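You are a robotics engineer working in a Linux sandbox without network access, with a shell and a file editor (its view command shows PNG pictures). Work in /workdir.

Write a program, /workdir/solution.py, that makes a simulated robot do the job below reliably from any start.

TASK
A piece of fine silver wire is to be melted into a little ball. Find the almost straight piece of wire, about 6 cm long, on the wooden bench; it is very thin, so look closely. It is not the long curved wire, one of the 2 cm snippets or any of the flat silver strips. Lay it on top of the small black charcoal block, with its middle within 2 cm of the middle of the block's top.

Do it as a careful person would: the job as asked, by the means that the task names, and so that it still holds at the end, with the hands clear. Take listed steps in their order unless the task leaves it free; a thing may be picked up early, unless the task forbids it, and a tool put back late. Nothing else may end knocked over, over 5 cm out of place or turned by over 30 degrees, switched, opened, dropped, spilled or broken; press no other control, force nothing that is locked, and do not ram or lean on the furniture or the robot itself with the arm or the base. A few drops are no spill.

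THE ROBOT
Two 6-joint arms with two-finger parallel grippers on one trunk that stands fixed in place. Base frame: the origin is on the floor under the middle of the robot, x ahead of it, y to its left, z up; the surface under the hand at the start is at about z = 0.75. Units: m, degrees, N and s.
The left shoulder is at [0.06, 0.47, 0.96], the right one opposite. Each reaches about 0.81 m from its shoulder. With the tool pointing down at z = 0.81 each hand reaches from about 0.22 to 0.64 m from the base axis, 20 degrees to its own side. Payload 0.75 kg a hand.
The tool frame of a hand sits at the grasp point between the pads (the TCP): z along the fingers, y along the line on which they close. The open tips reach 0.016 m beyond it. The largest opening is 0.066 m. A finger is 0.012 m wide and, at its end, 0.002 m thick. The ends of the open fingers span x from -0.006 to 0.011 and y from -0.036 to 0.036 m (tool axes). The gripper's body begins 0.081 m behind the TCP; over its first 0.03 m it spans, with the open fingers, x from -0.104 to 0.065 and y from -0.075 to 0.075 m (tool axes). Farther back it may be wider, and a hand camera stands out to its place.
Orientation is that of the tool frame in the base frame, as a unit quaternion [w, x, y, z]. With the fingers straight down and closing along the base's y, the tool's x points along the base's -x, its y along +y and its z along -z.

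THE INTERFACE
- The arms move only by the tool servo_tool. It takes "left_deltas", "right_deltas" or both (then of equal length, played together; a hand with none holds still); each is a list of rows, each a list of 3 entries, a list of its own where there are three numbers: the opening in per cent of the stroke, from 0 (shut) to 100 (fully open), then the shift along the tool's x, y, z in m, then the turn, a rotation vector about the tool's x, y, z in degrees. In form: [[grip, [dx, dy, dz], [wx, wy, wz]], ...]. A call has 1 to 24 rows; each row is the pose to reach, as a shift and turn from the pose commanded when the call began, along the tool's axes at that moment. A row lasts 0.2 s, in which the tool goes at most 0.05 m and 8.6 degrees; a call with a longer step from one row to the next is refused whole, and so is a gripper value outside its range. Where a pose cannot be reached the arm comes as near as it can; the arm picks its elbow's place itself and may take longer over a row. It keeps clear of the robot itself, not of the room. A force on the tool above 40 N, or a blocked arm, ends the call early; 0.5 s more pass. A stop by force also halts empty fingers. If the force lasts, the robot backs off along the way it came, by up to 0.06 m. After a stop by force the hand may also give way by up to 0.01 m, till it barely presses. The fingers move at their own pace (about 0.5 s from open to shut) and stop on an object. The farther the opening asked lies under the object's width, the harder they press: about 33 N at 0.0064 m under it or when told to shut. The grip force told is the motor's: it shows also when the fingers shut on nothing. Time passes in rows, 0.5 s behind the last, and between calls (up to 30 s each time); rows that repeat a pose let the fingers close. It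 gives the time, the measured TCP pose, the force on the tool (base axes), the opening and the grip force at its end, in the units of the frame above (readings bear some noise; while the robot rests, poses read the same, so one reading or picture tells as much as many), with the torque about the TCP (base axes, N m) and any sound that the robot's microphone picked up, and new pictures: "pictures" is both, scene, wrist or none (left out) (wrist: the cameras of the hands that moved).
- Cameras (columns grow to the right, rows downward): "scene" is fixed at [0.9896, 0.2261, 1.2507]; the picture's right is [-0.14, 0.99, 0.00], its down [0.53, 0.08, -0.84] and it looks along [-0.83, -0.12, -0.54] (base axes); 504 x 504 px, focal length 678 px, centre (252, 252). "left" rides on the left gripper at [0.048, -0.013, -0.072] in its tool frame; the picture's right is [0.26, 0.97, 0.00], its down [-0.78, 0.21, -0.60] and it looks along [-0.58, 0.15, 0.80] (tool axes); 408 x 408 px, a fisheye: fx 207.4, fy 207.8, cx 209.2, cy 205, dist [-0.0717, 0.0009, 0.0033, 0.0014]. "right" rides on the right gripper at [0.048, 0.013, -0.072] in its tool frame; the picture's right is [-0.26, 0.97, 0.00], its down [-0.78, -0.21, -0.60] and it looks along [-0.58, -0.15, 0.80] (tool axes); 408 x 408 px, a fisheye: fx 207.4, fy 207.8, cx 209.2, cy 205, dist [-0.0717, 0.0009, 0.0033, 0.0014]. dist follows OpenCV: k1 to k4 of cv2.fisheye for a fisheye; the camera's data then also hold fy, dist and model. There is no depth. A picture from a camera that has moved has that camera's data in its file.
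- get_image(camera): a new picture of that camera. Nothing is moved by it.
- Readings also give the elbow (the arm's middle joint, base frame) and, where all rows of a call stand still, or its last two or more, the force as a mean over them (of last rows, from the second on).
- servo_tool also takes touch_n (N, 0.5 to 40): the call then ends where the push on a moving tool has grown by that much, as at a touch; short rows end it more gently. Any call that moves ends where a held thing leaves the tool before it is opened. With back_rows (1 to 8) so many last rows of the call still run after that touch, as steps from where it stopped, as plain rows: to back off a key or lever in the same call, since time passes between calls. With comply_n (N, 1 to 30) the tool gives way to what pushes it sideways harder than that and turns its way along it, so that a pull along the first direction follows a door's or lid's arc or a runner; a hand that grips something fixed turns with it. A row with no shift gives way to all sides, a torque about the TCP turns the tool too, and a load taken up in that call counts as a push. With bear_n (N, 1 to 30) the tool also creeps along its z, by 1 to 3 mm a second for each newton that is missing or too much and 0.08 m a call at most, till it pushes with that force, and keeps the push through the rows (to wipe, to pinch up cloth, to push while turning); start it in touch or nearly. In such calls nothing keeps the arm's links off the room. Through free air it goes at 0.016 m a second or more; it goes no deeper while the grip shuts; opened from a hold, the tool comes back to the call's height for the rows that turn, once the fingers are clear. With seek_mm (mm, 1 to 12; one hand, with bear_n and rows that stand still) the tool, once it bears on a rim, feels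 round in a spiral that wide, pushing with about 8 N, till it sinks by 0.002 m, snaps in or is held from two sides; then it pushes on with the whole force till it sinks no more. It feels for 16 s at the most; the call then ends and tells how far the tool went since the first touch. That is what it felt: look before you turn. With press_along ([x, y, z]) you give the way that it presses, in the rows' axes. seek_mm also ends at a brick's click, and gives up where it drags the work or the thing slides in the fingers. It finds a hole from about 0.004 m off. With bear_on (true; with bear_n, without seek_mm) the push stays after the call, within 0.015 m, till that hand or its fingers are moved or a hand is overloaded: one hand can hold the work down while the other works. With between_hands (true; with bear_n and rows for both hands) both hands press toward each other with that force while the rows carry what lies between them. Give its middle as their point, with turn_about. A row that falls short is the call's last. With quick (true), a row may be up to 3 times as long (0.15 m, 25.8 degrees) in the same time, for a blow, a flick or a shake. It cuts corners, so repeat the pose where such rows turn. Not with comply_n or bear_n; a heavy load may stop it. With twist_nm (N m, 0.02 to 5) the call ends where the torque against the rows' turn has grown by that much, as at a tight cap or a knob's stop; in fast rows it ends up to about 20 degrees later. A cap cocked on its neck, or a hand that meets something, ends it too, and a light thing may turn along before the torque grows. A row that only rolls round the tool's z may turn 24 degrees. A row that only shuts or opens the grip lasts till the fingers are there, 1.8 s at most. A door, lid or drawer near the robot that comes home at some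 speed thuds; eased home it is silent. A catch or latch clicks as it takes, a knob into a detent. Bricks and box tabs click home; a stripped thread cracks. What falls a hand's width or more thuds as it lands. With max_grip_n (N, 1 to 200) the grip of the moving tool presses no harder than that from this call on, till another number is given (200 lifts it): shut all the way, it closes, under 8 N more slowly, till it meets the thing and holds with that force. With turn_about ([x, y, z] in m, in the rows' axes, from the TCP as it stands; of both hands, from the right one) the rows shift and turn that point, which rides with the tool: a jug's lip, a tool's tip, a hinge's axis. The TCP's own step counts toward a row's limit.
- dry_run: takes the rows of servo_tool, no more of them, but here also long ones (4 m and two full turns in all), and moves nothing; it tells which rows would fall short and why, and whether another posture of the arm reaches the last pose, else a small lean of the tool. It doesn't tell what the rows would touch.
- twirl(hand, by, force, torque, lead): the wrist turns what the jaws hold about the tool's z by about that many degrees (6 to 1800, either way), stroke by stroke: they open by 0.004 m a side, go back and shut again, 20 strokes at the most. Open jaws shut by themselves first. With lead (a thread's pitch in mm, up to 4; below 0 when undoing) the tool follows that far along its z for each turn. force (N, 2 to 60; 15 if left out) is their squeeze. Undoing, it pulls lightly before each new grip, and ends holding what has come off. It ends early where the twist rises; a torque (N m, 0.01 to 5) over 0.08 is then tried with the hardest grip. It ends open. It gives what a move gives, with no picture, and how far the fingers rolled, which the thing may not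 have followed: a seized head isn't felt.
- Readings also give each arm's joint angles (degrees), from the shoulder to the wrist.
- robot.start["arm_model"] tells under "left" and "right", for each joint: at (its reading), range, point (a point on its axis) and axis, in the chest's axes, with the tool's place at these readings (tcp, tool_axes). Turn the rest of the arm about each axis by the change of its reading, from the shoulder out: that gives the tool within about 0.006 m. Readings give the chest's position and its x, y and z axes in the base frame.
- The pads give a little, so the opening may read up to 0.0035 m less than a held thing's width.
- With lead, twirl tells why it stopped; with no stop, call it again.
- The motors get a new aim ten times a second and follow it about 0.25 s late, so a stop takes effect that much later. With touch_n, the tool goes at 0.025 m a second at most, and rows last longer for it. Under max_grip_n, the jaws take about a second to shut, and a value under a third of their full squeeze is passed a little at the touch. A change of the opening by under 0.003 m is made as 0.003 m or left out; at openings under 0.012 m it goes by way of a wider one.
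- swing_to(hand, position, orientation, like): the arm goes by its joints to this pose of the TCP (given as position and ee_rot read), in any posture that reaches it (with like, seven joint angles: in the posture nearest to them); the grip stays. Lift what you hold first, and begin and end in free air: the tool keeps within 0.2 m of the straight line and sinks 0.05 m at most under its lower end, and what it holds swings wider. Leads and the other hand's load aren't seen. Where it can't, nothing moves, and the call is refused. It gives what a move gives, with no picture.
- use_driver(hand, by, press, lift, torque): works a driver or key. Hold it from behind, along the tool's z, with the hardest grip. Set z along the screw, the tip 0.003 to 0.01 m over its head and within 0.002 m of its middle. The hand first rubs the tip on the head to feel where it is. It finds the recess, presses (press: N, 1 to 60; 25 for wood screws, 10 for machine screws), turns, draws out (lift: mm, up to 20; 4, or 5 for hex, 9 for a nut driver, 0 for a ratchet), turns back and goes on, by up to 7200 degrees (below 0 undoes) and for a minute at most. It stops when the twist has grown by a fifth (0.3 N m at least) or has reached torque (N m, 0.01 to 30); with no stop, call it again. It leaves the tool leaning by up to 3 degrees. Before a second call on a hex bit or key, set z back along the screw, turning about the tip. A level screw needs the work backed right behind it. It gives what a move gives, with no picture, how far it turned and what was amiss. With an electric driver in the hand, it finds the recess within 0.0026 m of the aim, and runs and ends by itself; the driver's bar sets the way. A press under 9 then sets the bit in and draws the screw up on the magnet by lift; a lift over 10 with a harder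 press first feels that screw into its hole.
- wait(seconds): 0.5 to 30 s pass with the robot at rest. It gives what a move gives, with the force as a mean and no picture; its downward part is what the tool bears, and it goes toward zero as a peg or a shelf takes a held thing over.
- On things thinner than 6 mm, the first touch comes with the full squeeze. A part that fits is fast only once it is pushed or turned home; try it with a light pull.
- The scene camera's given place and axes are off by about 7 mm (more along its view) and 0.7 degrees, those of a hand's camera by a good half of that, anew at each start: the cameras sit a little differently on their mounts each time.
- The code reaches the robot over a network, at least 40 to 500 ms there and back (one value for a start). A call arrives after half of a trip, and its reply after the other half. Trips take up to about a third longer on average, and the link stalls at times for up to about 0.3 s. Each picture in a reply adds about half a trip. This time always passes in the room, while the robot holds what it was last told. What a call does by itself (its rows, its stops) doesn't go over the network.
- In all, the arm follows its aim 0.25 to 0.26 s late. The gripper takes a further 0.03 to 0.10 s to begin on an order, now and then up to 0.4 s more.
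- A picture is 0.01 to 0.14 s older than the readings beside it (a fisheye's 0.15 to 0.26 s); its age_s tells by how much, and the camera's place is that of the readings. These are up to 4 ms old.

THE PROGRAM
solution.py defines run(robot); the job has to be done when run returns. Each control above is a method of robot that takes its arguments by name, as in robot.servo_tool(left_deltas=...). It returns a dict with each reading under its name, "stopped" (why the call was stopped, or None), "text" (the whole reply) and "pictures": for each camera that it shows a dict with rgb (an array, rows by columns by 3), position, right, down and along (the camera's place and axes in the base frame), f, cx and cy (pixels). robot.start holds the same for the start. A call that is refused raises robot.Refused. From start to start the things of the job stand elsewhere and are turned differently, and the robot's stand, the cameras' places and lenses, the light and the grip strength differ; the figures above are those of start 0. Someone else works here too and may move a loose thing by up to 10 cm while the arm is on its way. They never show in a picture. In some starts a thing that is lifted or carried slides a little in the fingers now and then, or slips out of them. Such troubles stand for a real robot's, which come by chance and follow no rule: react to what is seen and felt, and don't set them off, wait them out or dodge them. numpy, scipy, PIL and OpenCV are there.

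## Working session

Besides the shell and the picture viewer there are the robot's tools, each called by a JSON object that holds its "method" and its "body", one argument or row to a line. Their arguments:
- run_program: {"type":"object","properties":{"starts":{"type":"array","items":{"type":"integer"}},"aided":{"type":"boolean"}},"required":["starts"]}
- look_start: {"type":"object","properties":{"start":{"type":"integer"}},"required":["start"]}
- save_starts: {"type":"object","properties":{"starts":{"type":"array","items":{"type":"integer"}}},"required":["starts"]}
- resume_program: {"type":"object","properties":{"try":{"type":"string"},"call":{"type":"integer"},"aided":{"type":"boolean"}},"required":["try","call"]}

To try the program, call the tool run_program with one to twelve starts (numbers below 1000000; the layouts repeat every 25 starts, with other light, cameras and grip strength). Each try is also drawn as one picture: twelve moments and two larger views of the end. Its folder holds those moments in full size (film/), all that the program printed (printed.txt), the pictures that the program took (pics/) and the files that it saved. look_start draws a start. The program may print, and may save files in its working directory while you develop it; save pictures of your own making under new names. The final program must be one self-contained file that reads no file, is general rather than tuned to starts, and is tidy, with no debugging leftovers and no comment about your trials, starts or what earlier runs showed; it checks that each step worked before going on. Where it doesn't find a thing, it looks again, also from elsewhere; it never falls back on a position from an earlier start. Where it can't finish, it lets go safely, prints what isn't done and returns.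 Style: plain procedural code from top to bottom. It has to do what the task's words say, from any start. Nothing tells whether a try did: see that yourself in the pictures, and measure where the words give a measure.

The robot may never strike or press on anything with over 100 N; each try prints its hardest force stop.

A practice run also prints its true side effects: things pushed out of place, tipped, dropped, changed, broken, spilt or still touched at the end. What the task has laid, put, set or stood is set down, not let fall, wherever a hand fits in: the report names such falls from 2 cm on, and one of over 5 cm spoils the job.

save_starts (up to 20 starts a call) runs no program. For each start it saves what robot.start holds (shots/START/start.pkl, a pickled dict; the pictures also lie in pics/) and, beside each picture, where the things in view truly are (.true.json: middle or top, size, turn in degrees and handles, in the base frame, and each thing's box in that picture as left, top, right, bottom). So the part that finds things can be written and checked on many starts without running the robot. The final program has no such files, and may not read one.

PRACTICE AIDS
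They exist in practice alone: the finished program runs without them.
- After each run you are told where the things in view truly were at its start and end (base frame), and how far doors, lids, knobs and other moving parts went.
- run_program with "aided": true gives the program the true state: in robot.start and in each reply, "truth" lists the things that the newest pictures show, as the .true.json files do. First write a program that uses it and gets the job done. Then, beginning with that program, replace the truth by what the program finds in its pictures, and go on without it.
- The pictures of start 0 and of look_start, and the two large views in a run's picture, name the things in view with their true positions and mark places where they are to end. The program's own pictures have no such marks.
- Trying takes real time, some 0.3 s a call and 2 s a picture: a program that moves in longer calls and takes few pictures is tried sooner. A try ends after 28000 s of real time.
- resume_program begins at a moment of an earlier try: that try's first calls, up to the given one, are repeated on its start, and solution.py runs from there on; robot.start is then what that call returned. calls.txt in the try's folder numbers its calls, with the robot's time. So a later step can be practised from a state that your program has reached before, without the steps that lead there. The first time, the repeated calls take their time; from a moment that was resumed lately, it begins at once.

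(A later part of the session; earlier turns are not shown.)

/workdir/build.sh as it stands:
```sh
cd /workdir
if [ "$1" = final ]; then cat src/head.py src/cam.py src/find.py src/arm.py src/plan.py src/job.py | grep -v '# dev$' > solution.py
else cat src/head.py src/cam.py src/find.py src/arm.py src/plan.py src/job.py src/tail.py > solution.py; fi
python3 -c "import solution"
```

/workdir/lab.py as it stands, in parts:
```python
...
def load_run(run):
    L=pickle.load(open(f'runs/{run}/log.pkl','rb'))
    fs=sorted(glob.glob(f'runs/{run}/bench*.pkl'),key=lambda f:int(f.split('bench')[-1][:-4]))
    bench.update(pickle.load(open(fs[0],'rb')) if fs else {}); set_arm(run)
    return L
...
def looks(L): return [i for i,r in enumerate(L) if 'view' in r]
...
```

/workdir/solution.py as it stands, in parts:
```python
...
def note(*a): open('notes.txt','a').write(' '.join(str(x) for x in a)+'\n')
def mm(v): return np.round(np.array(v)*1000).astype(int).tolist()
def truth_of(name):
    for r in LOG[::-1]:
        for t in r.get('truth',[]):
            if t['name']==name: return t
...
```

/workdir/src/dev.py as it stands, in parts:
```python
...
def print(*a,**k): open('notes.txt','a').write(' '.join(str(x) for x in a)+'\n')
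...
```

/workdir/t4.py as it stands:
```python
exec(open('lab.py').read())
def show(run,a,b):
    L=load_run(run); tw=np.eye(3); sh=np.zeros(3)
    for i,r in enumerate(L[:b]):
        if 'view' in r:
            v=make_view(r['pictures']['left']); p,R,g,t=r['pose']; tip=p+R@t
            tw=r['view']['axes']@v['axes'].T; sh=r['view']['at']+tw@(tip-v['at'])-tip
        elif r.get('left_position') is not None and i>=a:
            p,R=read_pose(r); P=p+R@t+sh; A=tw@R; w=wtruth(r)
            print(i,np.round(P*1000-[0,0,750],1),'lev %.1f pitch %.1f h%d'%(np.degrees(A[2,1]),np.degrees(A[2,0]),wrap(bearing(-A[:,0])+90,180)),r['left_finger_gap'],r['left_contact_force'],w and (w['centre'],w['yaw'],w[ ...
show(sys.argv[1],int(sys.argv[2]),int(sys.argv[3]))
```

```bash
cd /workdir; for s in 6; do echo == $s; cat runs/046_start$s/notes.txt | cut -c1-150 | head -75; done
```

```text
== 6
tips [ 2.   1.8 19.5] 0.9
survey 8 block [526, 139, 750] -90 0.76 torch [586, -73, 750] edge 251
guesses 0.90[438, 130] 0.48[419, -107] 0.42[361, 284] 0.39[453, 78]
  look [439, 129] -66 1 score 0.86 miss [1, 0] 1 truth ([437, 131, 750], -90.0, 0)
  look [438, 130] -67 1 score 0.86 miss [-1, 0] -1 truth ([437, 131, 750], -90.0, 0)
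stroke grip 52 tool 23 lean 0 r 0.505 land True [-1, 0, 2] to [437, 132] -100 n 4
  look [435, 134] -98 1 score 0.86 miss [-1, -4] 2 truth ([434, 133, 750], -122.0, 0)
stroke grip 52 tool -8 lean 1 r 0.505 land True [0, 2, 3] to [430, 134] -135 n 4
  look [428, 138] -128 1 score 0.80 miss [-2, -5] 7 truth ([427, 135, 750], -152.0, 0)
stroke grip 52 tool -38 lean 0 r 0.499 land True [-1, 1, 3] to [412, 128] -150 n 4
  look [415, 133] -150 1 score 0.89 miss [-2, -1] 0 truth ([413, 130, 750], -172.0, 0)
stroke grip 52 tool -59 lean 0 r 0.493 land True [-1, 1, 3] to [393, 117] -150 n 3
  look [401, 124] -151 1 score 0.85 miss [-10, -1] -1 truth ([400, 121, 750], -174.0, 0)
stroke grip 52 tool -61 lean 0 r 0.489 land True [-2, 0, 3] to [378, 109] -150 n 4
  look [379, 110] -151 1 score 0.86 miss [-1, 1] -2 truth ([377, 106, 750], -174.0, 0)
stroke grip 52 tool -62 lean 0 r 0.485 land True [0, 0, 3] to [352, 81] -150 n 4
  look [352, 85] -149 1 score 0.84 miss [-1, -2] 1 truth ([351, 82, 750], -173.0, 0)
stroke grip 52 tool -59 lean 0 r 0.487 land True [1, 1, 2] to [323, 55] -159 n 4
  look [321, 56] -161 1 score 0.88 miss [-1, -1] -2 truth ([320, 53, 750], 175.0, 0)
stroke grip 52 tool -71 lean 0 r 0.492 land True [-1, 0, 3] to [298, 42] -180 n 4
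  look [299, 47] -179 1 score 0.86 miss [1, -2] 1 truth ([298, 44, 750], 156.0, 0)
stroke grip 52 tool -88 lean 1 r 0.487 land True [1, -2, 3] to [280, 39] -180 n 2
  look [283, 41] -183 1 score 0.87 miss [-2, -1] -3 truth ([279, 38, 750], 155.0, 0)
stroke grip 0 tool -93 lean 0 r 0.493 land True [0, 0, 2] to [261, 43] -183 n 2
  look [267, 48] -186 1 score 0.62 miss [-2, -2] -3 truth ([263, 46, 749], 167.0, 67)
  look [264, 48] -184 1 score 0.78 miss [3, 0] 2 truth ([263, 46, 749], 167.0, 67)
  look [264, 48] -185 1 score 0.63 miss [0, 0] -1 truth ([263, 46, 749], 167.0, 67)
gripped [1, -1, -8] gap 0.0 17.5 overhang 16 ([555, 86, 9], -31.0, 57)
  in hand 0.06 change [-45, 7, 6] 6 at [279, 37, 792] ([553, 88, 0], -36.0, 0)
  in hand 0.05 change [-42, -7, 6] -30 at [278, 46, 792] ([553, 88, 0], -36.0, 0)
  look [219, 47] -175 1 score 0.10 miss [45, 5] 10 truth ([553, 88, 0], -36.0, 0)
  look2 [229, 64] -213 -1 score 0.10 miss [37, -13] -28 truth ([553, 88, 0], -36.0, 0)
  look [223, 27] -154 1 score 0.25 miss [39, 25] 31 truth ([553, 88, 0], -36.0, 0)
  look2 [243, 23] -199 1 score 0.20 miss [18, 27] -14 truth ([553, 88, 0], -36.0, 0)
survey 8 block [526, 139, 750] -90 0.75 torch [587, -73, 750] edge 251
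guesses 0.59[358, 283] 0.48[301, -65] 0.46[273, 253] 0.45[486, 224]
  look [360, 282] -1 1 score 0.57 miss [1, -1] 2 truth ([553, 88, 0], -36.0, 0)
  look [301, -73] -95 1 score 0.30 miss [8, 0] -5 truth ([553, 88, 0], -36.0, 0)
  look2 [301, -73] -95 1 score 0.30 miss [8, 0] -5 truth ([553, 88, 0], -36.0, 0)
  look [273, 262] -95 1 score 0.28 miss [-9, 0] -5 truth ([553, 88, 0], -36.0, 0)
  look2 [273, 262] -95 1 score 0.25 miss [-9, 0] -5 truth ([553, 88, 0], -36.0, 0)
  look [477, 213] 40 1 score 0.42 miss [-14, -1] -5 truth ([553, 88, 0], -36.0, 0)
  look2 [477, 213] 39 1 score 0.41 miss [-13, -1] -6 truth ([553, 88, 0], -36.0, 0)
  look [354, 282] -1 1 score 0.45 miss [-6, 1] 0 truth ([553, 88, 0], -36.0, 0)
  look2 [355, 282] -1 1 score 0.55 miss [-5, 0] 0 truth ([553, 88, 0], -36.0, 0)
stroke grip 52 tool 90 lean 1 r 0.348 land False [6, 1, 9] to [331, 255] 0 n 4
  look [358, 283] -2 -1 score 0.36 miss [3, 1] -1 truth ([553, 88, 0], -36.0, 0)
  look2 [358, 283] -2 -1 score 0.44 miss [3, 1] -1 truth ([553, 88, 0], -36.0, 0)
stroke grip 52 tool 88 lean 2 r 0.354 land False [6, -3, 9] to [331, 255] 0 n 4
  look [355, 282] -2 1 score 0.48 miss [-3, -1] 0 truth ([553, 88, 0], -36.0, 0)
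  look2 [357, 282] -2 1 score 0.48 miss [-1, -1] 0 truth ([553, 88, 0], -36.0, 0)
stroke grip 52 tool 88 lean 2 r 0.353 land False [7, -1, 10] to [331, 255] 0 n 4
  look [356, 282] -3 1 score 0.52 miss [-2, 1] -1 truth ([553, 88, 0], -36.0, 0)
  look2 [355, 282] -3 1 score 0.51 miss [-2, 1] -1 truth ([553, 88, 0], -36.0, 0)
stroke grip 52 tool 87 lean 2 r 0.351 land False [8, -1, 9] to [331, 255] 0 n 4
  look [360, 281] -5 1 score 0.46 miss [5, -1] -2 truth ([553, 88, 0], -36.0, 0)
  look2 [360, 281] -5 1 score 0.49 miss [5, -1] -2 truth ([553, 88, 0], -36.0, 0)
stroke grip 52 tool 86 lean 2 r 0.354 land False [6, -1, 9] to [333, 255] -7 n 4
  look [357, 282] -5 1 score 0.52 miss [-3, 0] 0 truth ([553, 88, 0], -36.0, 0)
  look2 [351, 282] -5 1 score 0.41 miss [-9, 0] 0 truth ([553, 88, 0], -36.0, 0)
stroke grip 52 tool 85 lean 2 r 0.351 land False [10, -3, 9] to [339, 258] -7 n 4
  look [351, 283] -8 1 score 0.38 miss [-1, 1] -3 truth ([553, 88, 0], -36.0, 0)
  look2 [353, 285] -8 -1 score 0.29 miss [1, 2] -2 truth ([553, 88, 0], -36.0, 0)
  look [308, 289] -8 1 score 0.46 miss [-43, 3] -3 truth ([553, 88, 0], -36.0, 0)
  look2 [308, 289] -8 1 score 0.47 miss [-43, 3] -3 truth ([553, 88, 0], -36.0, 0)
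  look [310, 288] -7 1 score 0.35 miss [2, 0] 1 truth ([553, 88, 0], -36.0, 0)
  look2 [309, 288] -8 1 score 0.42 miss [1, -1] 0 truth ([553, 88, 0], -36.0, 0)
STOPPED 335 stopped in row 4 (left hand): the force on the tool passed its limit a
stroke grip 52 tool 82 lean 1 r 0.308 land False [5, -1, 7] to [302, 253] -6 n 4
  look [311, 288] -8 1 score 0.25 miss [2, 0] 0 truth ([553, 88, 0], -36.0, 0)
  look2 [310, 288] -7 1 score 0.37 miss [1, 0] 0 truth ([553, 88, 0], -36.0, 0)
STOPPED 349 stopped in row 4 (left hand): the force on the tool passed its limit a
stroke grip 52 tool 82 lean 1 r 0.309 land False [5, -1, 6] to [302, 253] -6 n 4
  look [311, 287] -7 1 score 0.28 miss [1, -1] 0 truth ([553, 88, 0], -36.0, 0)
  look2 [312, 287] -7 1 score 0.33 miss [2, -1] 0 truth ([553, 88, 0], -36.0, 0)
```

```bash
cd /workdir; for s in 10; do echo == $s; cat runs/046_start$s/notes.txt | cut -c1-150 | head -32; done; for s in 12 5 4; do echo == $s; cat runs/046_start$s/notes.txt | cut -c1-150 | grep -v '^  look2' | head -32; done
```

```text
== 10
tips [ 8.3 -1.  13.7] 0.8
survey 8 block [540, 139, 750] -80 0.77 torch [581, -16, 750] edge 254
guesses 0.57[406, 125] 0.54[539, -103] 0.45[462, 295] 0.40[385, 289]
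  look [406, 124] -68 1 score 0.75 miss [1, -1] 0 truth ([404, 121, 750], -90.0, 0)
  look [406, 124] -67 1 score 0.87 miss [0, 0] 1 truth ([404, 121, 750], -90.0, 0)
stroke grip 52 tool 23 lean 0 r 0.486 land True [1, 1, 0] to [361, 123] -68 n 4
  look [361, 124] -67 1 score 0.91 miss [0, 0] 0 truth ([359, 119, 750], -91.0, 0)
stroke grip 52 tool 22 lean 0 r 0.457 land True [1, 1, 0] to [323, 137] -58 n 4
  look [323, 137] -61 1 score 0.81 miss [0, 0] -2 truth ([320, 133, 750], -83.0, 0)
stroke grip 52 tool 29 lean 1 r 0.418 land True [-2, 0, 0] to [322, 138] -23 n 4
  look [319, 143] -25 1 score 0.84 miss [-5, 3] -4 truth ([315, 139, 750], -49.0, 0)
stroke grip 52 tool 65 lean 0 r 0.415 land True [-1, 1, 1] to [290, 147] 0 n 4
  look [288, 151] -7 1 score 0.75 miss [-1, 4] -7 truth ([283, 148, 750], -29.0, 0)
stroke grip 0 tool 83 lean 0 r 0.402 land True [1, -1, 0] to [265, 154] -7 n 2
  look [264, 152] -8 1 score 0.65 miss [-1, 0] -1 truth ([260, 147, 750], -30.0, 0)
gripped [1, -1, -6] gap 0.0 30.6 overhang 20 ([260, 148, 751], -24.0, 8)
  in hand 0.14 change [-39, 10, 6] 22 at [282, 141, 787] ([-19, -750, 0], -138.0, 0)
  in hand 0.18 change [-40, 6, 6] 20 at [283, 137, 788] ([-19, -750, 0], -138.0, 0)
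  look [226, 165] -18 1 score 0.05 miss [-40, 8] -10 truth ([-19, -750, 0], -138.0, 0)
  look2 [228, 145] 5 1 score 0.05 miss [-35, -11] 13 truth ([-19, -750, 0], -138.0, 0)
  look [232, 141] 17 -1 score 0.26 miss [-30, -15] 25 truth ([-19, -750, 0], -138.0, 0)
  look2 [231, 165] 19 1 score 0.13 miss [-35, 8] 27 truth ([-19, -750, 0], -138.0, 0)
survey 8 block [540, 139, 750] -85 0.78 torch [581, -15, 750] edge 254
guesses 0.42[385, 290] 0.39[303, -22] 0.39[483, 323] 0.38[422, -88]
  look [386, 276] -84 1 score 0.25 miss [13, 0] 4 truth ([-19, -750, 0], -138.0, 0)
  look2 [386, 277] -84 1 score 0.26 miss [13, 0] 4 truth ([-19, -750, 0], -138.0, 0)
  look [304, -26] -86 1 score 0.17 miss [3, 1] -1 truth ([-19, -750, 0], -138.0, 0)
  look2 [304, -27] -85 1 score 0.18 miss [5, 0] 0 truth ([-19, -750, 0], -138.0, 0)
  look [472, 313] 42 1 score 0.27 miss [-15, -1] 2 truth ([-19, -750, 0], -138.0, 0)
  look2 [472, 312] 47 -1 score 0.29 miss [-15, -2] 7 truth ([-19, -750, 0], -138.0, 0)
  look [421, -94] -92 -1 score 0.21 miss [6, -1] -4 truth ([-19, -750, 0], -138.0, 0)
  look2 [418, -92] -92 1 score 0.18 miss [4, -4] -4 truth ([-19, -750, 0], -138.0, 0)
== 12
tips [ 0.7  2.7 23.2] 0.9
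survey 8 block [466, 102, 750] 60 0.92 torch [594, -24, 750] edge 257
guesses 0.94[413, 16] 0.44[476, -138] 0.41[488, 327] 0.39[432, 212]
  look [412, 17] -66 1 score 0.67 miss [-2, 0] -1 truth ([406, 24, 751], -89.0, 20)
  look [412, 17] -64 1 score 0.87 miss [1, 0] 1 truth ([406, 24, 751], -89.0, 20)
stroke grip 52 tool -154 lean 1 r 0.566 land True [1, 1, 3] to [379, 0] -68 n 4
  look [381, 0] -71 1 score 0.88 miss [1, 0] -3 truth ([375, 9, 750], -94.0, 0)
stroke grip 52 tool -161 lean 1 r 0.565 land True [5, 0, 3] to [338, 0] -66 n 4
  look [336, -1] -69 1 score 0.77 miss [0, -1] -2 truth ([331, 8, 750], -93.0, 0)
stroke grip 52 tool -159 lean 1 r 0.535 land True [-1, -3, 2] to [334, 0] -38 n 3
  look [333, 2] -45 1 score 0.85 miss [-2, 0] -7 truth ([327, 12, 750], -69.0, 0)
stroke grip 52 tool -135 lean 0 r 0.535 land True [1, 0, 3] to [330, 4] -9 n 4
  look [327, 4] -13 1 score 0.87 miss [-3, -1] -4 truth ([320, 14, 750], -37.0, 0)
stroke grip 52 tool -102 lean 0 r 0.529 land True [-1, 0, 2] to [290, 11] 0 n 4
  look [289, 10] -1 1 score 0.86 miss [-2, -1] -1 truth ([282, 20, 750], -25.0, 0)
stroke grip 0 tool -92 lean 0 r 0.514 land True [1, -2, 3] to [267, 11] -1 n 2
  look [267, 12] -2 1 score 0.69 miss [0, 0] -1 truth ([260, 23, 750], -25.0, 0)
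gripped [1, -1, -10] gap 0.0 18.8 overhang 19 ([261, 22, 750], -20.0, 2)
  in hand 0.71 change [-11, 1, 2] -2 at [315, 11, 789] ([319, 21, 796], -20.0, 15)
lay strain 1.6
lay strain 1.5
  in hand 0.61 change [11, -1, -1] 8 at [465, 119, 795] ([455, 126, 802], 44.0, 17)
tool -118 8 block [466, 102, 750] [457, 107, 760]
  block seen 1051 [0.72 0.82 0.92]
down [0, -1, 1] ([455, 108, 791], 45.0, 19)
loose 0.0039 ([455, 108, 771], 43.0, 0)
laid 0.53 [-1, 0, 0] ([455, 108, 771], 43.0, 0) [457, 107, 760]
  block seen 1525 [0.85 0.98 1.  ]
== 5
tips [ 6.1  4.3 17.4] 0.4
survey 8 block [523, 87, 750] -25 0.62 torch [575, -15, 750] edge 249
guesses 0.49[410, 26] 0.40[576, 227] 0.40[371, -52] 0.39[445, 128]
  look [412, 21] -65 1 score 0.78 miss [4, 0] 2 truth ([417, 21, 750], -90.0, 0)
  look [412, 21] -65 1 score 0.87 miss [0, 0] 0 truth ([417, 21, 750], -90.0, 0)
stroke grip 52 tool -155 lean 0 r 0.580 land True [-1, 0, 0] to [371, 11] -68 n 4
  look [372, 11] -70 1 score 0.89 miss [0, 1] -2 truth ([377, 10, 750], -93.0, 0)
stroke grip 52 tool -160 lean 0 r 0.567 land True [3, 1, 0] to [328, 12] -68 n 4
  look [329, 9] -69 1 score 0.75 miss [3, 1] -1 truth ([333, 9, 750], -92.0, 0)
stroke grip 52 tool -159 lean 0 r 0.542 land True [0, 1, 0] to [315, 9] -40 n 4
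  look [313, 6] -46 1 score 0.89 miss [2, -1] -5 truth ([317, 7, 750], -70.0, 0)
stroke grip 52 tool -136 lean 0 r 0.534 land True [0, 0, 0] to [309, 7] -9 n 4
  look [309, 7] -21 1 score 0.86 miss [0, 1] -13 truth ([312, 8, 750], -44.0, 0)
stroke grip 52 tool -112 lean 0 r 0.527 land True [0, 2, 0] to [282, 9] 0 n 4
  look [285, 9] -1 1 score 0.85 miss [1, -1] -2 truth ([287, 11, 750], -24.0, 0)
stroke grip 0 tool -91 lean 0 r 0.520 land True [1, -1, 1] to [259, 10] -1 n 2
  look [264, 12] -1 1 score 0.63 miss [2, 0] 0 truth ([266, 13, 750], -25.0, 0)
gripped [0, -1, -8] gap 0.0 27.0 overhang 14 ([266, 14, 754], -18.0, 11)
  in hand 0.72 change [-6, 1, 1] 4 at [317, 12, 791] ([326, 14, 795], -19.0, 12)
lay strain 2.8
lay strain 2.7
  in hand 0.52 change [-7, -1, 2] 0 at [515, 73, 792] ([518, 84, 793], 74.0, 38)
tool -96 20 block [523, 87, 750] [529, 84, 760]
  block seen 1525 [0.54 0.6  0.67]
down [0, 0, -1] ([526, 98, 781], 73.0, 39)
loose 0.004 ([528, 100, 768], 89.0, 71)
laid 0.49 [1, 15, 0] ([528, 100, 768], 92.0, 80) [528, 84, 760]
  block seen 1525 [0.6  0.66 0.72]
== 4
tips [-0.5  2.1 14.8] 0.6
survey 8 block [592, 197, 750] 20 0.66 torch [579, -21, 750] edge 248
guesses 0.55[414, 12] 0.45[480, 270] 0.42[299, -19] 0.37[467, 299]
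  look [416, 8] -66 1 score 0.46 miss [4, 0] 1 truth ([419, 13, 750], -90.0, 0)
  look [415, 9] -67 1 score 0.89 miss [0, 0] 0 truth ([419, 13, 750], -90.0, 0)
stroke grip 52 tool -157 lean 0 r 0.590 land True [2, 0, 1] to [370, 6] -68 n 4
  look [372, 5] -68 1 score 0.91 miss [1, 1] 0 truth ([375, 9, 750], -91.0, 0)
stroke grip 52 tool -158 lean 0 r 0.566 land True [1, -2, 1] to [328, 6] -68 n 4
  look [329, 6] -68 1 score 0.82 miss [0, 1] 0 truth ([332, 10, 750], -91.0, 0)
stroke grip 52 tool -158 lean 0 r 0.543 land True [1, 0, 1] to [283, 6] -68 n 4
  look [284, 7] -70 1 score 0.77 miss [0, 1] -2 truth ([287, 11, 750], -92.0, 0)
stroke grip 52 tool -160 lean 0 r 0.522 land True [2, -1, 1] to [277, 6] -38 n 4
  look [274, 6] -39 1 score 0.61 miss [-2, -1] -1 truth ([276, 11, 750], -63.0, 0)
stroke grip 52 tool -129 lean 1 r 0.521 land True [2, -1, 1] to [277, 6] -5 n 4
  look [272, 5] -11 1 score 0.86 miss [-4, -1] -6 truth ([275, 11, 750], -33.0, 0)
stroke grip 0 tool -100 lean 1 r 0.523 land True [-3, 2, 1] to [258, 8] -11 n 2
  look [260, 10] -10 1 score 0.72 miss [0, 1] 1 truth ([262, 15, 750], -32.0, 0)
gripped [0, 0, -10] gap 0.0 25.7 overhang 17 ([263, 16, 758], -26.0, 15)
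  in hand 0.68 change [-9, 1, 1] 2 at [310, 0, 794] ([322, 5, 802], -27.0, 17)
lay strain 2.3
lay strain 2.1
  in hand 0.66 change [10, -3, -2] 6 at [574, 185, 793] ([577, 185, 796], 178.0, 27)
tool 14 11 block [592, 197, 750] [593, 199, 760]
  block seen 1006 [0.63 0.67 0.71]
down [1, 1, 1] ([596, 197, 787], 178.0, 26)
loose 0.0041 ([596, 197, 770], 176.0, 0)
laid 0.74 [1, 0, 0] ([596, 197, 770], 176.0, 0) [593, 199, 760]
  block seen 1525 [0.59 0.63 0.69]
```

```bash
cd /workdir; cat > t5.py <<'E'
exec(open('lab.py').read())
run=sys.argv[1]; name=sys.argv[2]
L=load_run(run); last=None
for i,r in enumerate(L):
    for t in r.get('truth',[]):
        if t['name']==name:
            s=(tuple(np.round(t['centre'],3)),t.get('yaw'),t.get('tilt'))
            if s!=last: print(i,s); last=s
print(looks(L)[:30])
E
python3 t5.py 046_start12 'long silver wire'; python3 t5.py 046_start10 'short silver wire' | tail -8;  python3 t5.py 046_start6 'short silver wire' | tail -8
```

```text
5 ((np.float64(0.403), np.float64(0.146), np.float64(0.75)), -90.0, 0)
48 ((np.float64(0.403), np.float64(0.145), np.float64(0.762)), -90.0, 10)
49 ((np.float64(0.403), np.float64(0.145), np.float64(0.762)), -90.0, 9)
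50 ((np.float64(0.486), np.float64(0.021), np.float64(0.75)), 153.0, 180)
[8, 14, 18, 22, 26, 29, 32, 36, 42, 44, 58, 75, 89, 101, 118, 131, 144, 150, 156]
98 ((np.float64(0.275), np.float64(0.146), np.float64(0.75)), -29.0, 3)
99 ((np.float64(0.26), np.float64(0.148), np.float64(0.75)), -30.0, 3)
100 ((np.float64(0.26), np.float64(0.148), np.float64(0.751)), -30.0, 4)
101 ((np.float64(0.26), np.float64(0.147), np.float64(0.75)), -30.0, 0)
115 ((np.float64(0.26), np.float64(0.148), np.float64(0.751)), -24.0, 8)
116 ((np.float64(-0.025), np.float64(-0.748), np.float64(0.002)), -105.0, 122)
117 ((np.float64(-0.019), np.float64(-0.75), np.float64(0.0)), -138.0, 0)
[7, 11, 15, 19, 23, 27, 30, 34, 38, 40, 54, 68, 81, 94, 110, 118, 120, 122, 124, 126, 128, 134, 138, 142, 146, 150, 154, 157, 161, 165]
154 ((np.float64(0.279), np.float64(0.038), np.float64(0.751)), 155.0, 5)
156 ((np.float64(0.275), np.float64(0.044), np.float64(0.752)), -176.0, 113)
157 ((np.float64(0.263), np.float64(0.045), np.float64(0.752)), -178.0, 110)
159 ((np.float64(0.263), np.float64(0.045), np.float64(0.752)), -175.0, 117)
160 ((np.float64(0.263), np.float64(0.046), np.float64(0.749)), 167.0, 67)
178 ((np.float64(0.555), np.float64(0.086), np.float64(0.009)), -31.0, 57)
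179 ((np.float64(0.553), np.float64(0.088), np.float64(0.0)), -36.0, 0)
[7, 11, 15, 19, 22, 26, 29, 33, 37, 39, 52, 64, 77, 89, 102, 114, 129, 141, 152, 164, 168, 172, 181, 183, 185, 187, 189, 191, 197, 202]
```

```bash
cd /workdir; python3 t4.py 046_start10 109 119; echo; python3 t4.py 046_start6 153 180; echo;  python3 t4.py 046_start12 44 58; echo; python3 t4.py 045_start1 100 118
```

```text
109 [260.5 157.7  33.6] lev 0.1 pitch -7.9 h83 0.0659 [5.8, -9.9, -7.8] ([0.26, 0.147, 0.75], -30.0, 0)
111 [242.7 155.7   6. ] lev -0.2 pitch -8.1 h82 0.0116 [3.6, -2.6, 6.4] ([0.26, 0.147, 0.75], -30.0, 0)
112 [241.1 155.8   8.3] lev 0.1 pitch -7.7 h81 0.0116 [9.1, -12.1, -7.3] ([0.26, 0.147, 0.75], -30.0, 0)
113 [239.8 159.6 -10.4] lev -0.5 pitch -8.2 h81 0.0116 [-1.8, 2.2, 5.9] ([0.26, 0.147, 0.75], -30.0, 0)
114 [241.3 155.8  -6.3] lev 0.6 pitch -8.0 h82 0.0116 [-1.6, 2.0, -8.9] ([0.26, 0.147, 0.75], -30.0, 0)
115 [241.7 155.1  -5.7] lev 0.7 pitch -7.8 h82 0.0 [0.5, -1.2, -1.7] ([0.26, 0.148, 0.751], -24.0, 8)
116 [243.5 156.1   8.6] lev 0.4 pitch -7.5 h82 0.0 [0.2, -0.7, -10.5] ([-0.025, -0.748, 0.002], -105.0, 122)
117 [299.4 149.3  31.3] lev 0.4 pitch -8.2 h82 0.0 [-11.4, 12.3, 2.9] ([-0.019, -0.75, 0.0], -138.0, 0)

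153 [295.5  36.9   8.4] lev 0.7 pitch -0.3 h-3 0.0 [1.3, -2.9, 5.3] ([0.279, 0.038, 0.75], 155.0, 0)
154 [294.3  39.9   2.4] lev 0.4 pitch -0.1 h-3 0.0 [3.4, -9.8, 15.9] ([0.279, 0.038, 0.751], 155.0, 5)
155 [294.3  39.9   2.5] lev 0.4 pitch -0.1 h-3 0.0 [3.8, -10.7, 10.5] ([0.279, 0.038, 0.751], 155.0, 5)
156 [289.3  43.    2.1] lev 0.2 pitch -0.1 h-3 0.0 [14.5, -15.3, 10.7] ([0.275, 0.044, 0.752], -176.0, 113)
157 [276.2  44.1   1.9] lev -0.1 pitch 0.4 h-3 0.0 [14.7, -12.3, 12.7] ([0.263, 0.045, 0.752], -178.0, 110)
158 [275.8  44.1   2.2] lev -0.2 pitch 0.4 h-3 0.0 [-6.0, 9.4, 11.4] ([0.263, 0.045, 0.752], -178.0, 110)
159 [277.   41.8  10.9] lev 0.3 pitch -0.4 h-3 0.0 [8.1, -17.4, -7.5] ([0.263, 0.045, 0.752], -175.0, 117)
160 [277.1  41.   31.1] lev 0.4 pitch -0.7 h-3 0.066 [1.8, -4.2, -8.2] ([0.263, 0.046, 0.749], 167.0, 67)
161 [267.8  42.8  32.9] lev -2.3 pitch -1.4 h-33 0.066 [-0.6, -1.1, -9.0] ([0.263, 0.046, 0.749], 167.0, 67)
162 [263.6  41.2  34.4] lev -1.9 pitch -4.4 h-63 0.066 [3.6, -7.8, -7.9] ([0.263, 0.046, 0.749], 167.0, 67)
163 [253.8  47.5  30.1] lev -0.3 pitch -8.2 h86 0.066 [-0.8, 0.2, 2.7] ([0.263, 0.046, 0.749], 167.0, 67)
165 [267.6  43.   34.1] lev -3.0 pitch -3.8 h-64 0.0 [2.3, -3.7, -6.6] ([0.263, 0.046, 0.749], 167.0, 67)
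166 [274.3  37.3  36.2] lev -1.6 pitch -1.4 h-35 0.0 [8.9, -16.0, -6.4] ([0.263, 0.046, 0.749], 167.0, 67)
167 [276.4  40.   31. ] lev -0.4 pitch 0.5 h-5 0.0 [1.2, 0.7, 4.9] ([0.263, 0.046, 0.749], 167.0, 67)
169 [262.9  45.1  34.1] lev -3.2 pitch -1.9 h-35 0.066 [1.4, -5.8, -7.3] ([0.263, 0.046, 0.749], 167.0, 67)
170 [260.5  46.9  31.5] lev -3.0 pitch -4.7 h-64 0.066 [0.8, -4.1, 4.7] ([0.263, 0.046, 0.749], 167.0, 67)
171 [255.5  46.8  35. ] lev 0.6 pitch -7.8 h85 0.066 [4.3, -8.5, -6.6] ([0.263, 0.046, 0.749], 167.0, 67)
173 [237.9  46.6   7.6] lev -0.1 pitch -7.5 h84 0.0119 [2.4, -3.2, 5.3] ([0.263, 0.046, 0.749], 167.0, 67)
174 [236.5  47.5   9. ] lev 0.3 pitch -7.8 h84 0.0119 [6.5, -16.4, -7.0] ([0.263, 0.046, 0.749], 167.0, 67)
175 [238.2  47.1  -8. ] lev 0.3 pitch -8.1 h85 0.0119 [-5.0, 9.5, 5.1] ([0.263, 0.046, 0.749], 167.0, 67)
176 [237.8  50.2  -7.8] lev 0.2 pitch -7.8 h84 0.0119 [7.8, -13.4, -8.3] ([0.263, 0.046, 0.749], 167.0, 67)
177 [237.4  47.8  -8.1] lev -0.0 pitch -7.7 h84 0.0119 [-5.8, 14.2, 4.2] ([0.263, 0.046, 0.749], 167.0, 67)
178 [237.4  47.6  -8.1] lev -0.0 pitch -7.7 h84 0.0 [-3.5, 7.9, 3.7] ([0.555, 0.086, 0.009], -31.0, 57)
179 [237.7  46.1   8.2] lev -0.2 pitch -7.4 h84 0.0 [1.4, -2.9, -9.4] ([0.553, 0.088, 0.0], -36.0, 0)

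45 [414.7  13.5   8.7] lev 1.2 pitch 0.3 h-64 0.0339 [-4.8, 5.2, 3.8] ([0.406, 0.024, 0.751], -89.0, 20)
46 [413.9  17.6   6.8] lev -0.1 pitch 0.2 h-64 0.0339 [-15.4, 19.9, 3.0] ([0.406, 0.024, 0.751], -89.0, 20)
47 [415.   14.7   7.5] lev 0.6 pitch -0.2 h-64 0.0339 [15.0, -21.8, -6.7] ([0.406, 0.024, 0.751], -89.0, 20)
48 [414.4  16.8   3.1] lev 0.5 pitch -0.1 h-63 0.0343 [-3.0, 3.4, 11.2] ([0.406, 0.025, 0.751], -90.0, 6)
49 [414.4  16.8   3.1] lev 0.5 pitch -0.1 h-63 0.0339 [1.0, -2.1, 11.9] ([0.407, 0.025, 0.751], -90.0, 6)
50 [412.1   8.6   3. ] lev -0.3 pitch 0.0 h-66 0.0335 [-3.9, 10.8, 11.1] ([0.405, 0.017, 0.75], -94.0, 0)
51 [403.    4.3   3. ] lev -0.1 pitch 0.2 h-67 0.0339 [18.7, -15.2, 11.5] ([0.396, 0.012, 0.75], -94.0, 0)
52 [390.4   2.1   3.3] lev -0.2 pitch 0.0 h-67 0.0339 [18.5, -16.8, 9.7] ([0.383, 0.01, 0.75], -94.0, 0)
53 [382.5   0.9   3.3] lev -0.1 pitch 0.1 h-67 0.0339 [16.9, -13.4, 11.3] ([0.375, 0.009, 0.75], -94.0, 0)
54 [382.2   0.6   3.2] lev -0.1 pitch 0.0 h-67 0.0339 [-12.0, 18.5, 9.9] ([0.375, 0.009, 0.75], -94.0, 0)
55 [383.2  -0.6  11.3] lev 0.7 pitch 0.1 h-67 0.0339 [16.0, -23.6, -6.3] ([0.375, 0.009, 0.75], -94.0, 0)
56 [382.1   1.5  27.2] lev 0.3 pitch 0.0 h-67 0.0339 [1.7, -2.4, -6.6] ([0.375, 0.009, 0.75], -94.0, 0)
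57 [377.7  -2.6  35.1] lev 0.8 pitch 0.1 h-67 0.0339 [10.4, -14.8, -6.6] ([0.375, 0.009, 0.75], -94.0, 0)

101 [231.5  36.5   7.9] lev 0.2 pitch -7.8 h85 0.0117 [1.7, -3.4, 4.7] ([0.261, 0.037, 0.75], -27.0, 0)
102 [230.   36.5   6.9] lev 0.2 pitch -7.8 h85 0.0117 [7.6, -15.7, -7.3] ([0.261, 0.037, 0.75], -27.0, 0)
103 [228.9  37.9   8.6] lev 0.1 pitch -8.1 h85 0.0117 [4.5, -14.1, -8.5] ([0.261, 0.037, 0.75], -27.0, 0)
104 [228.8  41.3   6.6] lev -0.4 pitch -8.3 h85 0.0117 [0.1, -1.4, 4.2] ([0.261, 0.037, 0.75], -27.0, 0)
105 [231.6  39.2   6.8] lev 0.1 pitch -8.2 h85 0.0117 [-5.8, 13.8, 3.2] ([0.261, 0.037, 0.75], -27.0, 0)
106 [231.   38.1  -8.9] lev -0.0 pitch -8.1 h85 0.0117 [-5.0, 13.2, 5.8] ([0.261, 0.037, 0.75], -27.0, 0)
107 [230.6  37.3  -9. ] lev -0.0 pitch -7.8 h85 0.0 [-3.2, 8.8, 4.1] ([0.261, 0.037, 0.761], -20.0, 18)
108 [229.9  36.5  10.5] lev 0.3 pitch -7.9 h85 0.0 [5.2, -12.7, -9.4] ([0.261, 0.036, 0.78], -21.0, 18)
109 [289.9  33.9  32.6] lev -0.3 pitch -8.1 h85 0.0 [-10.2, 16.1, 2.6] ([0.321, 0.034, 0.802], -20.0, 18)
111 [294.   32.8  34.1] lev -3.6 pitch -3.3 h-56 0.0 [-9.2, 16.5, 2.3] ([0.32, 0.047, 0.805], 17.0, 24)
112 [297.3  32.5  34.2] lev -2.3 pitch 0.9 h-18 0.0 [-1.3, 4.5, 3.1] ([0.312, 0.056, 0.807], 55.0, 26)
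113 [299.7  34.2  34.2] lev 1.5 pitch 1.7 h19 0.0 [9.2, -15.5, -6.4] ([0.299, 0.058, 0.808], 93.0, 24)
114 [303.   34.9  35.1] lev 4.4 pitch -2.3 h56 0.0 [10.6, -18.7, -5.5] ([0.29, 0.05, 0.807], 132.0, 19)
115 [305.5  33.5  35.8] lev 1.5 pitch -7.4 h-85 0.0 [10.1, -17.7, -6.0] ([0.288, 0.036, 0.805], 169.0, 18)
116 [311.  34.  35.] lev -5.5 pitch -8.8 h-47 0.0 [8.6, -17.7, -6.1] ([0.298, 0.024, 0.803], -154.0, 23)
117 [354.2  57.7  34.7] lev -5.2 pitch -8.5 h-47 0.0 [-9.2, 12.4, 3.8] ([0.341, 0.047, 0.803], -154.0, 23)
```

```bash
cd /workdir; sed -n 112,120p runs/046_start10/calls.txt | cut -c1-400; cat src/exp_grip.py; cat runs/043*/notes.txt | cut -c1-170 | grep -v look | head -70
```

```text
112 207.3 s servo_tool
113 209.5 s servo_tool
114 210.9 s servo_tool
115 212.4 s servo_tool
116 214.0 s servo_tool
117 216.6 s servo_tool
118 216.8 s get_image
119 219.4 s servo_tool
120 219.6 s get_image

VARIANTS=[(0,200,8),(0,3,8),(0.5,200,8),(0,10,8),(0,200,4),(0,6,8),(0.1,200,8),(0,200,12),(0,20,8),(0.8,200,8)]
def real_run(robot):
    get_ready(robot)
    wire=search_wire(robot)
    k0=int(robot.start['left_position'][0]*1e4)%len(VARIANTS)
    for k in range(10):
        g,f,d=VARIANTS[(k+k0)%len(VARIANTS)]
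        wire=slide_to_edge(robot,wire)
        if not wire: note('GX lost'); return
        off=level(np.array(truth_of('short silver wire')['centre'])-wire['at'],0)
        hold, inward = next_hold(wire), overhang(wire)[1]
        settle(robot, joints_for(hold['tip'] + 0.008 * UP, hold['axes']), AJAR, step=0.008,max_grip_n=200)
        ok=settle(robot, joints_for(hold['tip'] - d/1000 * UP, hold['axes']), AJAR, step=0.004)
        t0=tip_pose()[0]; f0=arm['reply']['left_finger_force']
        play(robot, [(g,) + arm['command']] * 3, max_grip_n=f)
        tip,axes=tip_pose()
        def rel():
            t,a=tip_pose(); w=truth_of('short silver wire')
            return mm(np.array([unit(inward),unit(inward+90),UP])@axes@a.T@(np.array(w['centre'])-off-t)),w['tilt']
        out=['GX',(g,f,d),ok,'skew',round(inward),'out',mm(overhang(wire)[0]),'miss',mm(t0-hold['tip']),f0,'F',arm['reply']['left_finger_force'],arm['reply']['left_finger_gap'],rel()]
        go(robot, level(tip, BENCH_Z + 0.008), axes, g, step=0.005); out.append(rel())
        p=level(tip + 0.07 * unit(inward), BENCH_Z + CARRY)
        go(robot, p, axes, g, step=0.012, hold=2); look(robot); out.append(rel())
        go(robot, p, tool_axes(inward+180+60*np.sign(wrap(bearing(p-shoulder_place())-inward-180)),15), g); go(robot,p,axes,g,hold=2); look(robot); out.append(rel())
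        note(*out)
        w=np.array(truth_of('short silver wire')['centre'])-off
        h=w-tip_pose()[0]
        settle(robot,joints_for(level(tip+0.05*unit(inward),BENCH_Z+0.003),axes),g,step=0.006)
        play(robot, [(AJAR,) + arm['command']] * 4, max_grip_n=200)
        go(robot, tip_pose()[0] + 0.03 * UP, axes, AJAR, step=0.005)
        t=truth_of('short silver wire'); note('GX   released',mm(np.array(t['centre'])-off-tip-0.05*unit(inward)-level(h,0)),t['tilt'])
        wire=dict(wire,at=level(np.array(t['centre'])-off),heading=t['yaw']+23.5 if t['tilt']<90 else t['yaw']-23.5)
tips [ 6.1 -2.6 14.2] 0.5
survey 8 block [565, 179, 750] 10 0.75 torch [578, -63, 750] edge 238
guesses 0.99[303, 30] 0.40[503, 303] 0.38[482, 181] 0.37[636, 147]
stroke grip 52 tool 23 lean 1 r 0.520 land True [1, 2, 4] to [275, 30] -50 n 4
stroke grip 52 tool 40 lean 1 r 0.507 land True [4, -2, 5] to [268, 30] -15 n 4
stroke grip 52 tool -116 lean 1 r 0.500 land True [1, -1, 4] to [268, 30] 0 n 3
stroke grip 0 tool -100 lean 1 r 0.504 land True [1, -2, 4] to [248, 36] -10 n 2
GX (0, 20, 8) True skew -11 out 14 miss [0, 0, -9] 0.2 F 18.4 0.0 ([25, -1, 9], 1) ([25, -1, 10], 0) ([23, 0, 10], 1) ([23, 0, 10], 4)
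GX   released [0, 2, 9] 0
stroke grip 52 tool -100 lean 1 r 0.515 land True [1, -1, 4] to [268, 30] 0 n 4
stroke grip 0 tool -99 lean 0 r 0.503 land True [1, 0, 4] to [248, 39] -9 n 2
GX (0.8, 200, 8) True skew -10 out 21 miss [-1, 1, -9] 0.1 F 26.4 0.0 ([21, -1, 10], 13) ([21, 0, 11], 14) ([19, -2, 11], 13) ([20, -1, 11], 14)
GX   released [-1, -6, 9] 180
stroke grip 52 tool -95 lean 1 r 0.511 land True [1, 0, 4] to [268, 33] 0 n 3
stroke grip 0 tool -87 lean 1 r 0.499 land True [1, -1, 4] to [248, 36] 3 n 2
GX (0, 200, 8) True skew 0 out 13 miss [0, 1, -7] 0.2 F 26.1 0.0 ([29, -3, 9], 161) ([28, -4, 9], 161) ([29, -3, 10], 161) ([28, -3, 10], 161)
GX   released [-3, 5, 6] 0
stroke grip 52 tool -100 lean 0 r 0.512 land True [1, -1, 4] to [268, 33] 0 n 3
stroke grip 0 tool -96 lean 0 r 0.500 land True [0, 0, 4] to [248, 38] -6 n 2
GX (0, 3, 8) True skew -7 out 17 miss [1, 1, -9] 0.1 F 6.7 0.0 ([24, 0, 10], 1) ([23, -1, 11], 3) ([23, -1, 11], 5) ([23, -1, 10], 9)
GX   released [1, -1, 10] 0
stroke grip 52 tool -91 lean 0 r 0.509 land True [0, 0, 4] to [268, 36] 0 n 3
stroke grip 0 tool -90 lean 0 r 0.497 land True [0, -2, 3] to [248, 38] 0 n 2
GX (0.5, 200, 8) True skew 0 out 13 miss [1, -1, -8] 0.0 F 26.2 0.0 ([27, 0, 8], 4) ([27, 0, 9], 19) ([26, -1, 9], 19) ([27, -1, 9], 19)
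GX   released [0, 2, 8] 0
stroke grip 52 tool -96 lean 0 r 0.504 land True [0, 0, 4] to [268, 42] 0 n 3
stroke grip 0 tool -96 lean 1 r 0.494 land True [0, -1, 4] to [248, 46] -6 n 2
GX (0, 10, 8) True skew -5 out 17 miss [-1, 0, -8] 0.1 F 30.8 0.0 ([25, -1, 8], 23) ([25, -1, 8], 22) ([23, -1, 8], 23) ([24, -6, -33], 0)
GX   released [20, 0, 7] 0
stroke grip 52 tool -108 lean 0 r 0.516 land True [2, -1, 4] to [274, 39] -15 n 4
stroke grip 0 tool -106 lean 1 r 0.507 land True [3, -3, 4] to [248, 48] -16 n 2
STOPPED 385 stopped in row 7 (left hand): the force on the tool passed its limit a
GX (0, 200, 4) True skew -14 out 16 miss [0, -1, -4] 0.0 F 31.1 0.0 ([24, 0, 4], 21) ([25, 0, 5], 21) ([23, 0, 4], 21) ([22, -1, 5], 21)
GX   released [-2, -7, 4] 180
stroke grip 52 tool -105 lean 0 r 0.509 land True [1, -1, 4] to [268, 36] 0 n 4
stroke grip 0 tool -90 lean 0 r 0.498 land True [0, 0, 4] to [248, 36] 0 n 2
GX (0, 6, 8) True skew 0 out 14 miss [0, 0, -9] 0.1 F 0.1 0.0001 ([27, -3, 9], 0) ([27, -4, -1], 83) ([22, -4, -11], 92) ([21, 7, -14], 97)
GX   released [22, -5, 9] 180
stroke grip 52 tool -54 lean 1 r 0.512 land True [-1, -2, 4] to [276, 48] 33 n 4
stroke grip 52 tool -56 lean 0 r 0.488 land True [-1, -1, 3] to [268, 48] 0 n 3
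GX lost
tips [ 4.1  2.2 13.7] 1.3
survey 8 block [501, 4, 750] -35 0.5 torch [599, -82, 750] edge 258
guesses 0.81[360, 109] 0.45[597, 146] 0.44[384, 272] 0.40[415, 182]
stroke grip 52 tool 24 lean 0 r 0.448 land True [2, 0, 2] to [321, 108] -63 n 4
stroke grip 52 tool 25 lean 0 r 0.416 land True [-1, 0, 2] to [316, 108] -30 n 4
stroke grip 52 tool 55 lean 1 r 0.412 land True [-2, 1, 2] to [305, 112] 0 n 4
stroke grip 52 tool 85 lean 0 r 0.403 land True [0, 2, 3] to [289, 114] 0 n 2
stroke grip 0 tool 90 lean 0 r 0.404 land True [1, 0, 2] to [268, 116] 0 n 2
GX (0.5, 200, 8) True skew -1 out 17 miss [2, 0, -7] 0.8 F 23.6 0.0 ([22, 0, 11], 21) ([23, -1, 11], 22) ([22, -1, 12], 23) ([22, -1, 12], 22)
GX   released [1, -4, 9] 180
stroke grip 52 tool -82 lean 0 r 0.416 land True [0, 0, 2] to [289, 111] 0 n 3
stroke grip 0 tool -91 lean 0 r 0.409 land True [1, -1, 2] to [268, 113] -1 n 2
GX (0, 10, 8) True skew -2 out 20 miss [0, 1, -9] 0.7 F 5.4 0.0 ([19, -2, 11], 163) ([20, -2, 12], 164) ([20, -3, 12], 166) ([20, -3, 12], 166)
GX   released [0, 0, 9] 180
stroke grip 52 tool -104 lean 0 r 0.421 land True [0, 1, 1] to [289, 108] 0 n 3
stroke grip 0 tool -90 lean 0 r 0.410 land True [-1, 1, 2] to [268, 108] 0 n 2
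GX (0, 200, 4) True skew 3 out 24 miss [0, 1, -5] 0.2 F 25.0 0.0 ([17, 0, 4], 100) ([18, 1, 4], 93) ([19, 0, 4], 92) ([19, 0, 4], 93)
GX   released [0, 1, 5] 180
stroke grip 52 tool -86 lean 1 r 0.412 land True [0, 3, 2] to [289, 111] 0 n 3
stroke grip 0 tool -85 lean 0 r 0.408 land True [1, -1, 2] to [268, 110] 5 n 2
GX (0, 6, 8) True skew 2 out 15 miss [1, -1, -8] 0.1 F 0.4 0.0007 ([25, -2, 8], 86) ([26, -3, 8], 88) ([26, -3, 7], 89) ([25, -2, 6], 89)
GX   released [-1, 1, 9] 180
stroke grip 52 tool -87 lean 0 r 0.414 land True [0, 0, 2] to [289, 111] 0 n 3
stroke grip 0 tool -91 lean 0 r 0.407 land True [-2, 1, 2] to [268, 112] -1 n 2
GX (0.1, 200, 8) True skew 0 out 22 miss [0, 1, -9] 0.0 F 19.7 0.0 ([18, 1, 13], 26) ([19, 1, 13], 25) ([19, 1, 14], 23) ([19, 0, 14], 24)
GX   released [-1, 0, 9] 0
stroke grip 52 tool -85 lean 0 r 0.418 land True [2, -1, 1] to [289, 111] 0 n 3
stroke grip 0 tool -91 lean 1 r 0.412 land True [2, -1, 2] to [268, 112] -1 n 2
GX (0, 200, 12) True skew 2 out 15 miss [-1, -1, -12] 0.1 F 20.6 0.0 ([27, -1, 13], 7) ([27, -1, 13], 8) ([27, -1, 13], 11) ([27, -2, 13], 10)
```

```bash
cd /workdir; cat > src/exp_res.py <<'E'

def real_run(robot):
    r=robot.start
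    def st(tag,r):
        t=truth_of('short silver wire')
        note(tag,r['clock'],mm(r['left_position']),r['left_finger_gap'],r['left_finger_force'],t and (t['centre'],t['yaw'],t['tilt']))
    st('start',r)
    robot.get_image(camera='left'); robot.get_image(camera='scene')
    for k in range(3): st('wait',robot.wait(seconds=1))
    for k in range(14):
        st('up',robot.servo_tool(left_deltas=[[0,[0,0,-0.003],[0,0,0]]]))
    robot.get_image(camera='left')
E
sh build.sh; cat src/exp_res.py >> solution.py
```

```text
(no output)
```

{"method": "resume_program", "body": {
  "try": "046_start10",
  "call": 115,
  "aided": true
}}

```text
start 10: the program ran to its end; ended at 232 s after 20 calls; force stops 0; side effects: wire short on the floor; wire short was dropped, not set down; picture: runs/047_start10/film.png
truly, at the start (base frame, m): short silver wire middle [0.404, 0.121, 0.75], turned -90.0 degrees; charcoal block middle [0.537, 0.136, 0.76], turned -84.0 degrees; torch igniter button middle [0.585, -0.025, 0.897], slid to -0.0 (shut 0.0, open 0.005); torch gas knob middle [0.585, -0.05, 0.875], turned to 0.0 degrees (shut 0.0, open 120.0); long silver offcut middle [0.38, 0.281, 0.75], turned -90.0 degrees; short silver offcut middle [0.394, 0.278, 0.75], turned -90.0 degrees; brass tweezers arm middle [0.439, 0.277, 0.755], turned to -0.0 degrees (shut 0.0, open 4.0); brass tweezers middle [0.44, 0.271, 0.755], turned 46.0 degrees; silver bezel strip middle [0.328, 0.254, 0.751], turned -90.0 degrees; first silver bezel strip bend middle [0.336, 0.236, 0.75], turned to 0.0 degrees (shut 0.0, open 80.0); soldering pick middle [0.434, 0.227, 0.754], turned 43.0 degrees; second silver bezel strip bend middle [0.345, 0.22, 0.75],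 turned to 0.0 degrees (shut 0.0, open 80.0); third hand jaw middle [0.58, 0.389, 0.826], turned to -0.0 degrees (shut 0.0, open 10.0); butane blowtorch middle [0.585, -0.009, 0.821], turned -90.0 degrees; third silver bezel strip bend middle [0.352, 0.204, 0.751], turned to 0.0 degrees (shut 0.0, open 80.0); third hand arm middle [0.59, 0.351, 0.818], turned to 0.0 degrees (shut -25.0, open 50.0)
truly, at the end (base frame, m): charcoal block middle [0.537, 0.136, 0.76], turned -84.0 degrees; third silver bezel strip bend middle [0.352, 0.204, 0.751], turned to 0.0 degrees (shut 0.0, open 80.0); fourth silver bezel strip bend middle [0.358, 0.191, 0.752], turned to 0.0 degrees (shut 0.0, open 80.0); second silver bezel strip bend middle [0.345, 0.22, 0.75], turned to 0.0 degrees (shut 0.0, open 80.0); first silver bezel strip bend middle [0.336, 0.236, 0.75], turned to 0.0 degrees (shut 0.0, open 80.0); silver bezel strip middle [0.328, 0.254, 0.751], turned -90.0 degrees; soldering pick middle [0.434, 0.227, 0.754], turned 43.0 degrees; long silver offcut middle [0.38, 0.281, 0.75], turned -90.0 degrees; short silver offcut middle [0.394, 0.278, 0.75], turned -90.0 degrees; thin silver offcut middle [0.447, 0.136, 0.75], turned -90.0 degrees; brass tweezers middle [0.44, 0.271, 0.755], turned 46.0 degrees; silver star plate middle [0.464, 0.193, 0.75], turned -90.0 degrees; silver star plate middle [0.47, 0.165, 0.75], turned -90.0 degrees; brass tweezers arm middle [0.439, 0.277, 0.755], turned to -0.0 degrees (shut 0.0, open 4.0); silver star plate middle [0.487, 0.226, 0.75], turned -90.0 degrees; steel bench block middle [0.35, -0.25, 0.76], turned -86.0 degrees
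truly, parts that move: torch igniter button slides from 0 (shut) to 5 (open) mm: -0 at the start, -0 to -0 on the way, -0 at the end; torch gas knob turns from 0 (shut) to 120 (open) degrees: 0 at the start, 0 to 0 on the way, 0 at the end; brass tweezers arm turns from 0 (shut) to 4 (open) degrees: -0 at the start, -0 to -0 on the way, -0 at the end; first silver bezel strip bend turns from 0 (shut) to 80 (open) degrees: 0 at the start, 0 to 0 on the way, 0 at the end; second silver bezel strip bend turns from 0 (shut) to 80 (open) degrees: 0 at the start, 0 to 0 on the way, 0 at the end; third hand jaw turns from 0 (shut) to 10 (open) degrees: -0 at the start, -0 to -0 on the way, -0 at the end; third silver bezel strip bend turns from 0 (shut) to 80 (open) degrees: 0 at the start, 0 to 0 on the way, 0 at the end; third hand arm turns from -25 (shut) to 50 (open) degrees: 0 at the start, 0 to 0 on the way, 0 at the end
```

```bash
cd /workdir; cat runs/047_start10/notes.txt | cut -c1-170
```

```text
start 212.4 [234, 152, 763] 0.0 30.2 ([0.26, 0.148, 0.751], -24.0, 8)
wait 214.9 [235, 151, 764] 0.0 26.3 ([0.173, -0.133, 0.595], -53.0, 93)
wait 216.7 [235, 150, 765] 0.0 25.9 ([0.059, -0.305, 0.0], 131.0, 180)
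wait 218.4 [235, 150, 765] 0.0 25.8 ([0.059, -0.305, 0.0], 131.0, 180)
up 219.4 [236, 149, 766] 0.0 25.5 ([0.059, -0.305, 0.0], 131.0, 180)
up 220.3 [236, 150, 768] 0.0 25.6 ([0.059, -0.305, 0.0], 131.0, 180)
up 221.3 [237, 150, 771] 0.0 25.9 ([0.059, -0.305, 0.0], 131.0, 180)
up 222.3 [237, 150, 773] 0.0 26.0 ([0.059, -0.305, 0.0], 131.0, 180)
up 223.2 [237, 151, 777] 0.0 25.6 ([0.059, -0.305, 0.0], 131.0, 180)
up 224.2 [237, 151, 781] 0.0 25.3 ([0.059, -0.305, 0.0], 131.0, 180)
up 225.2 [238, 151, 783] 0.0 25.6 ([0.059, -0.305, 0.0], 131.0, 180)
up 226.1 [238, 151, 786] 0.0 25.1 ([0.059, -0.305, 0.0], 131.0, 180)
up 227.1 [238, 152, 789] 0.0 25.8 ([0.059, -0.305, 0.0], 131.0, 180)
up 228.0 [239, 152, 792] 0.0 25.5 ([0.059, -0.305, 0.0], 131.0, 180)
up 229.0 [240, 152, 795] 0.0 25.4 ([0.059, -0.305, 0.0], 131.0, 180)
up 229.9 [240, 153, 798] 0.0 26.2 ([0.059, -0.305, 0.0], 131.0, 180)
up 230.9 [241, 153, 800] 0.0 25.8 ([0.059, -0.305, 0.0], 131.0, 180)
up 231.8 [241, 153, 804] 0.0 26.2 ([0.059, -0.305, 0.0], 131.0, 180)
```

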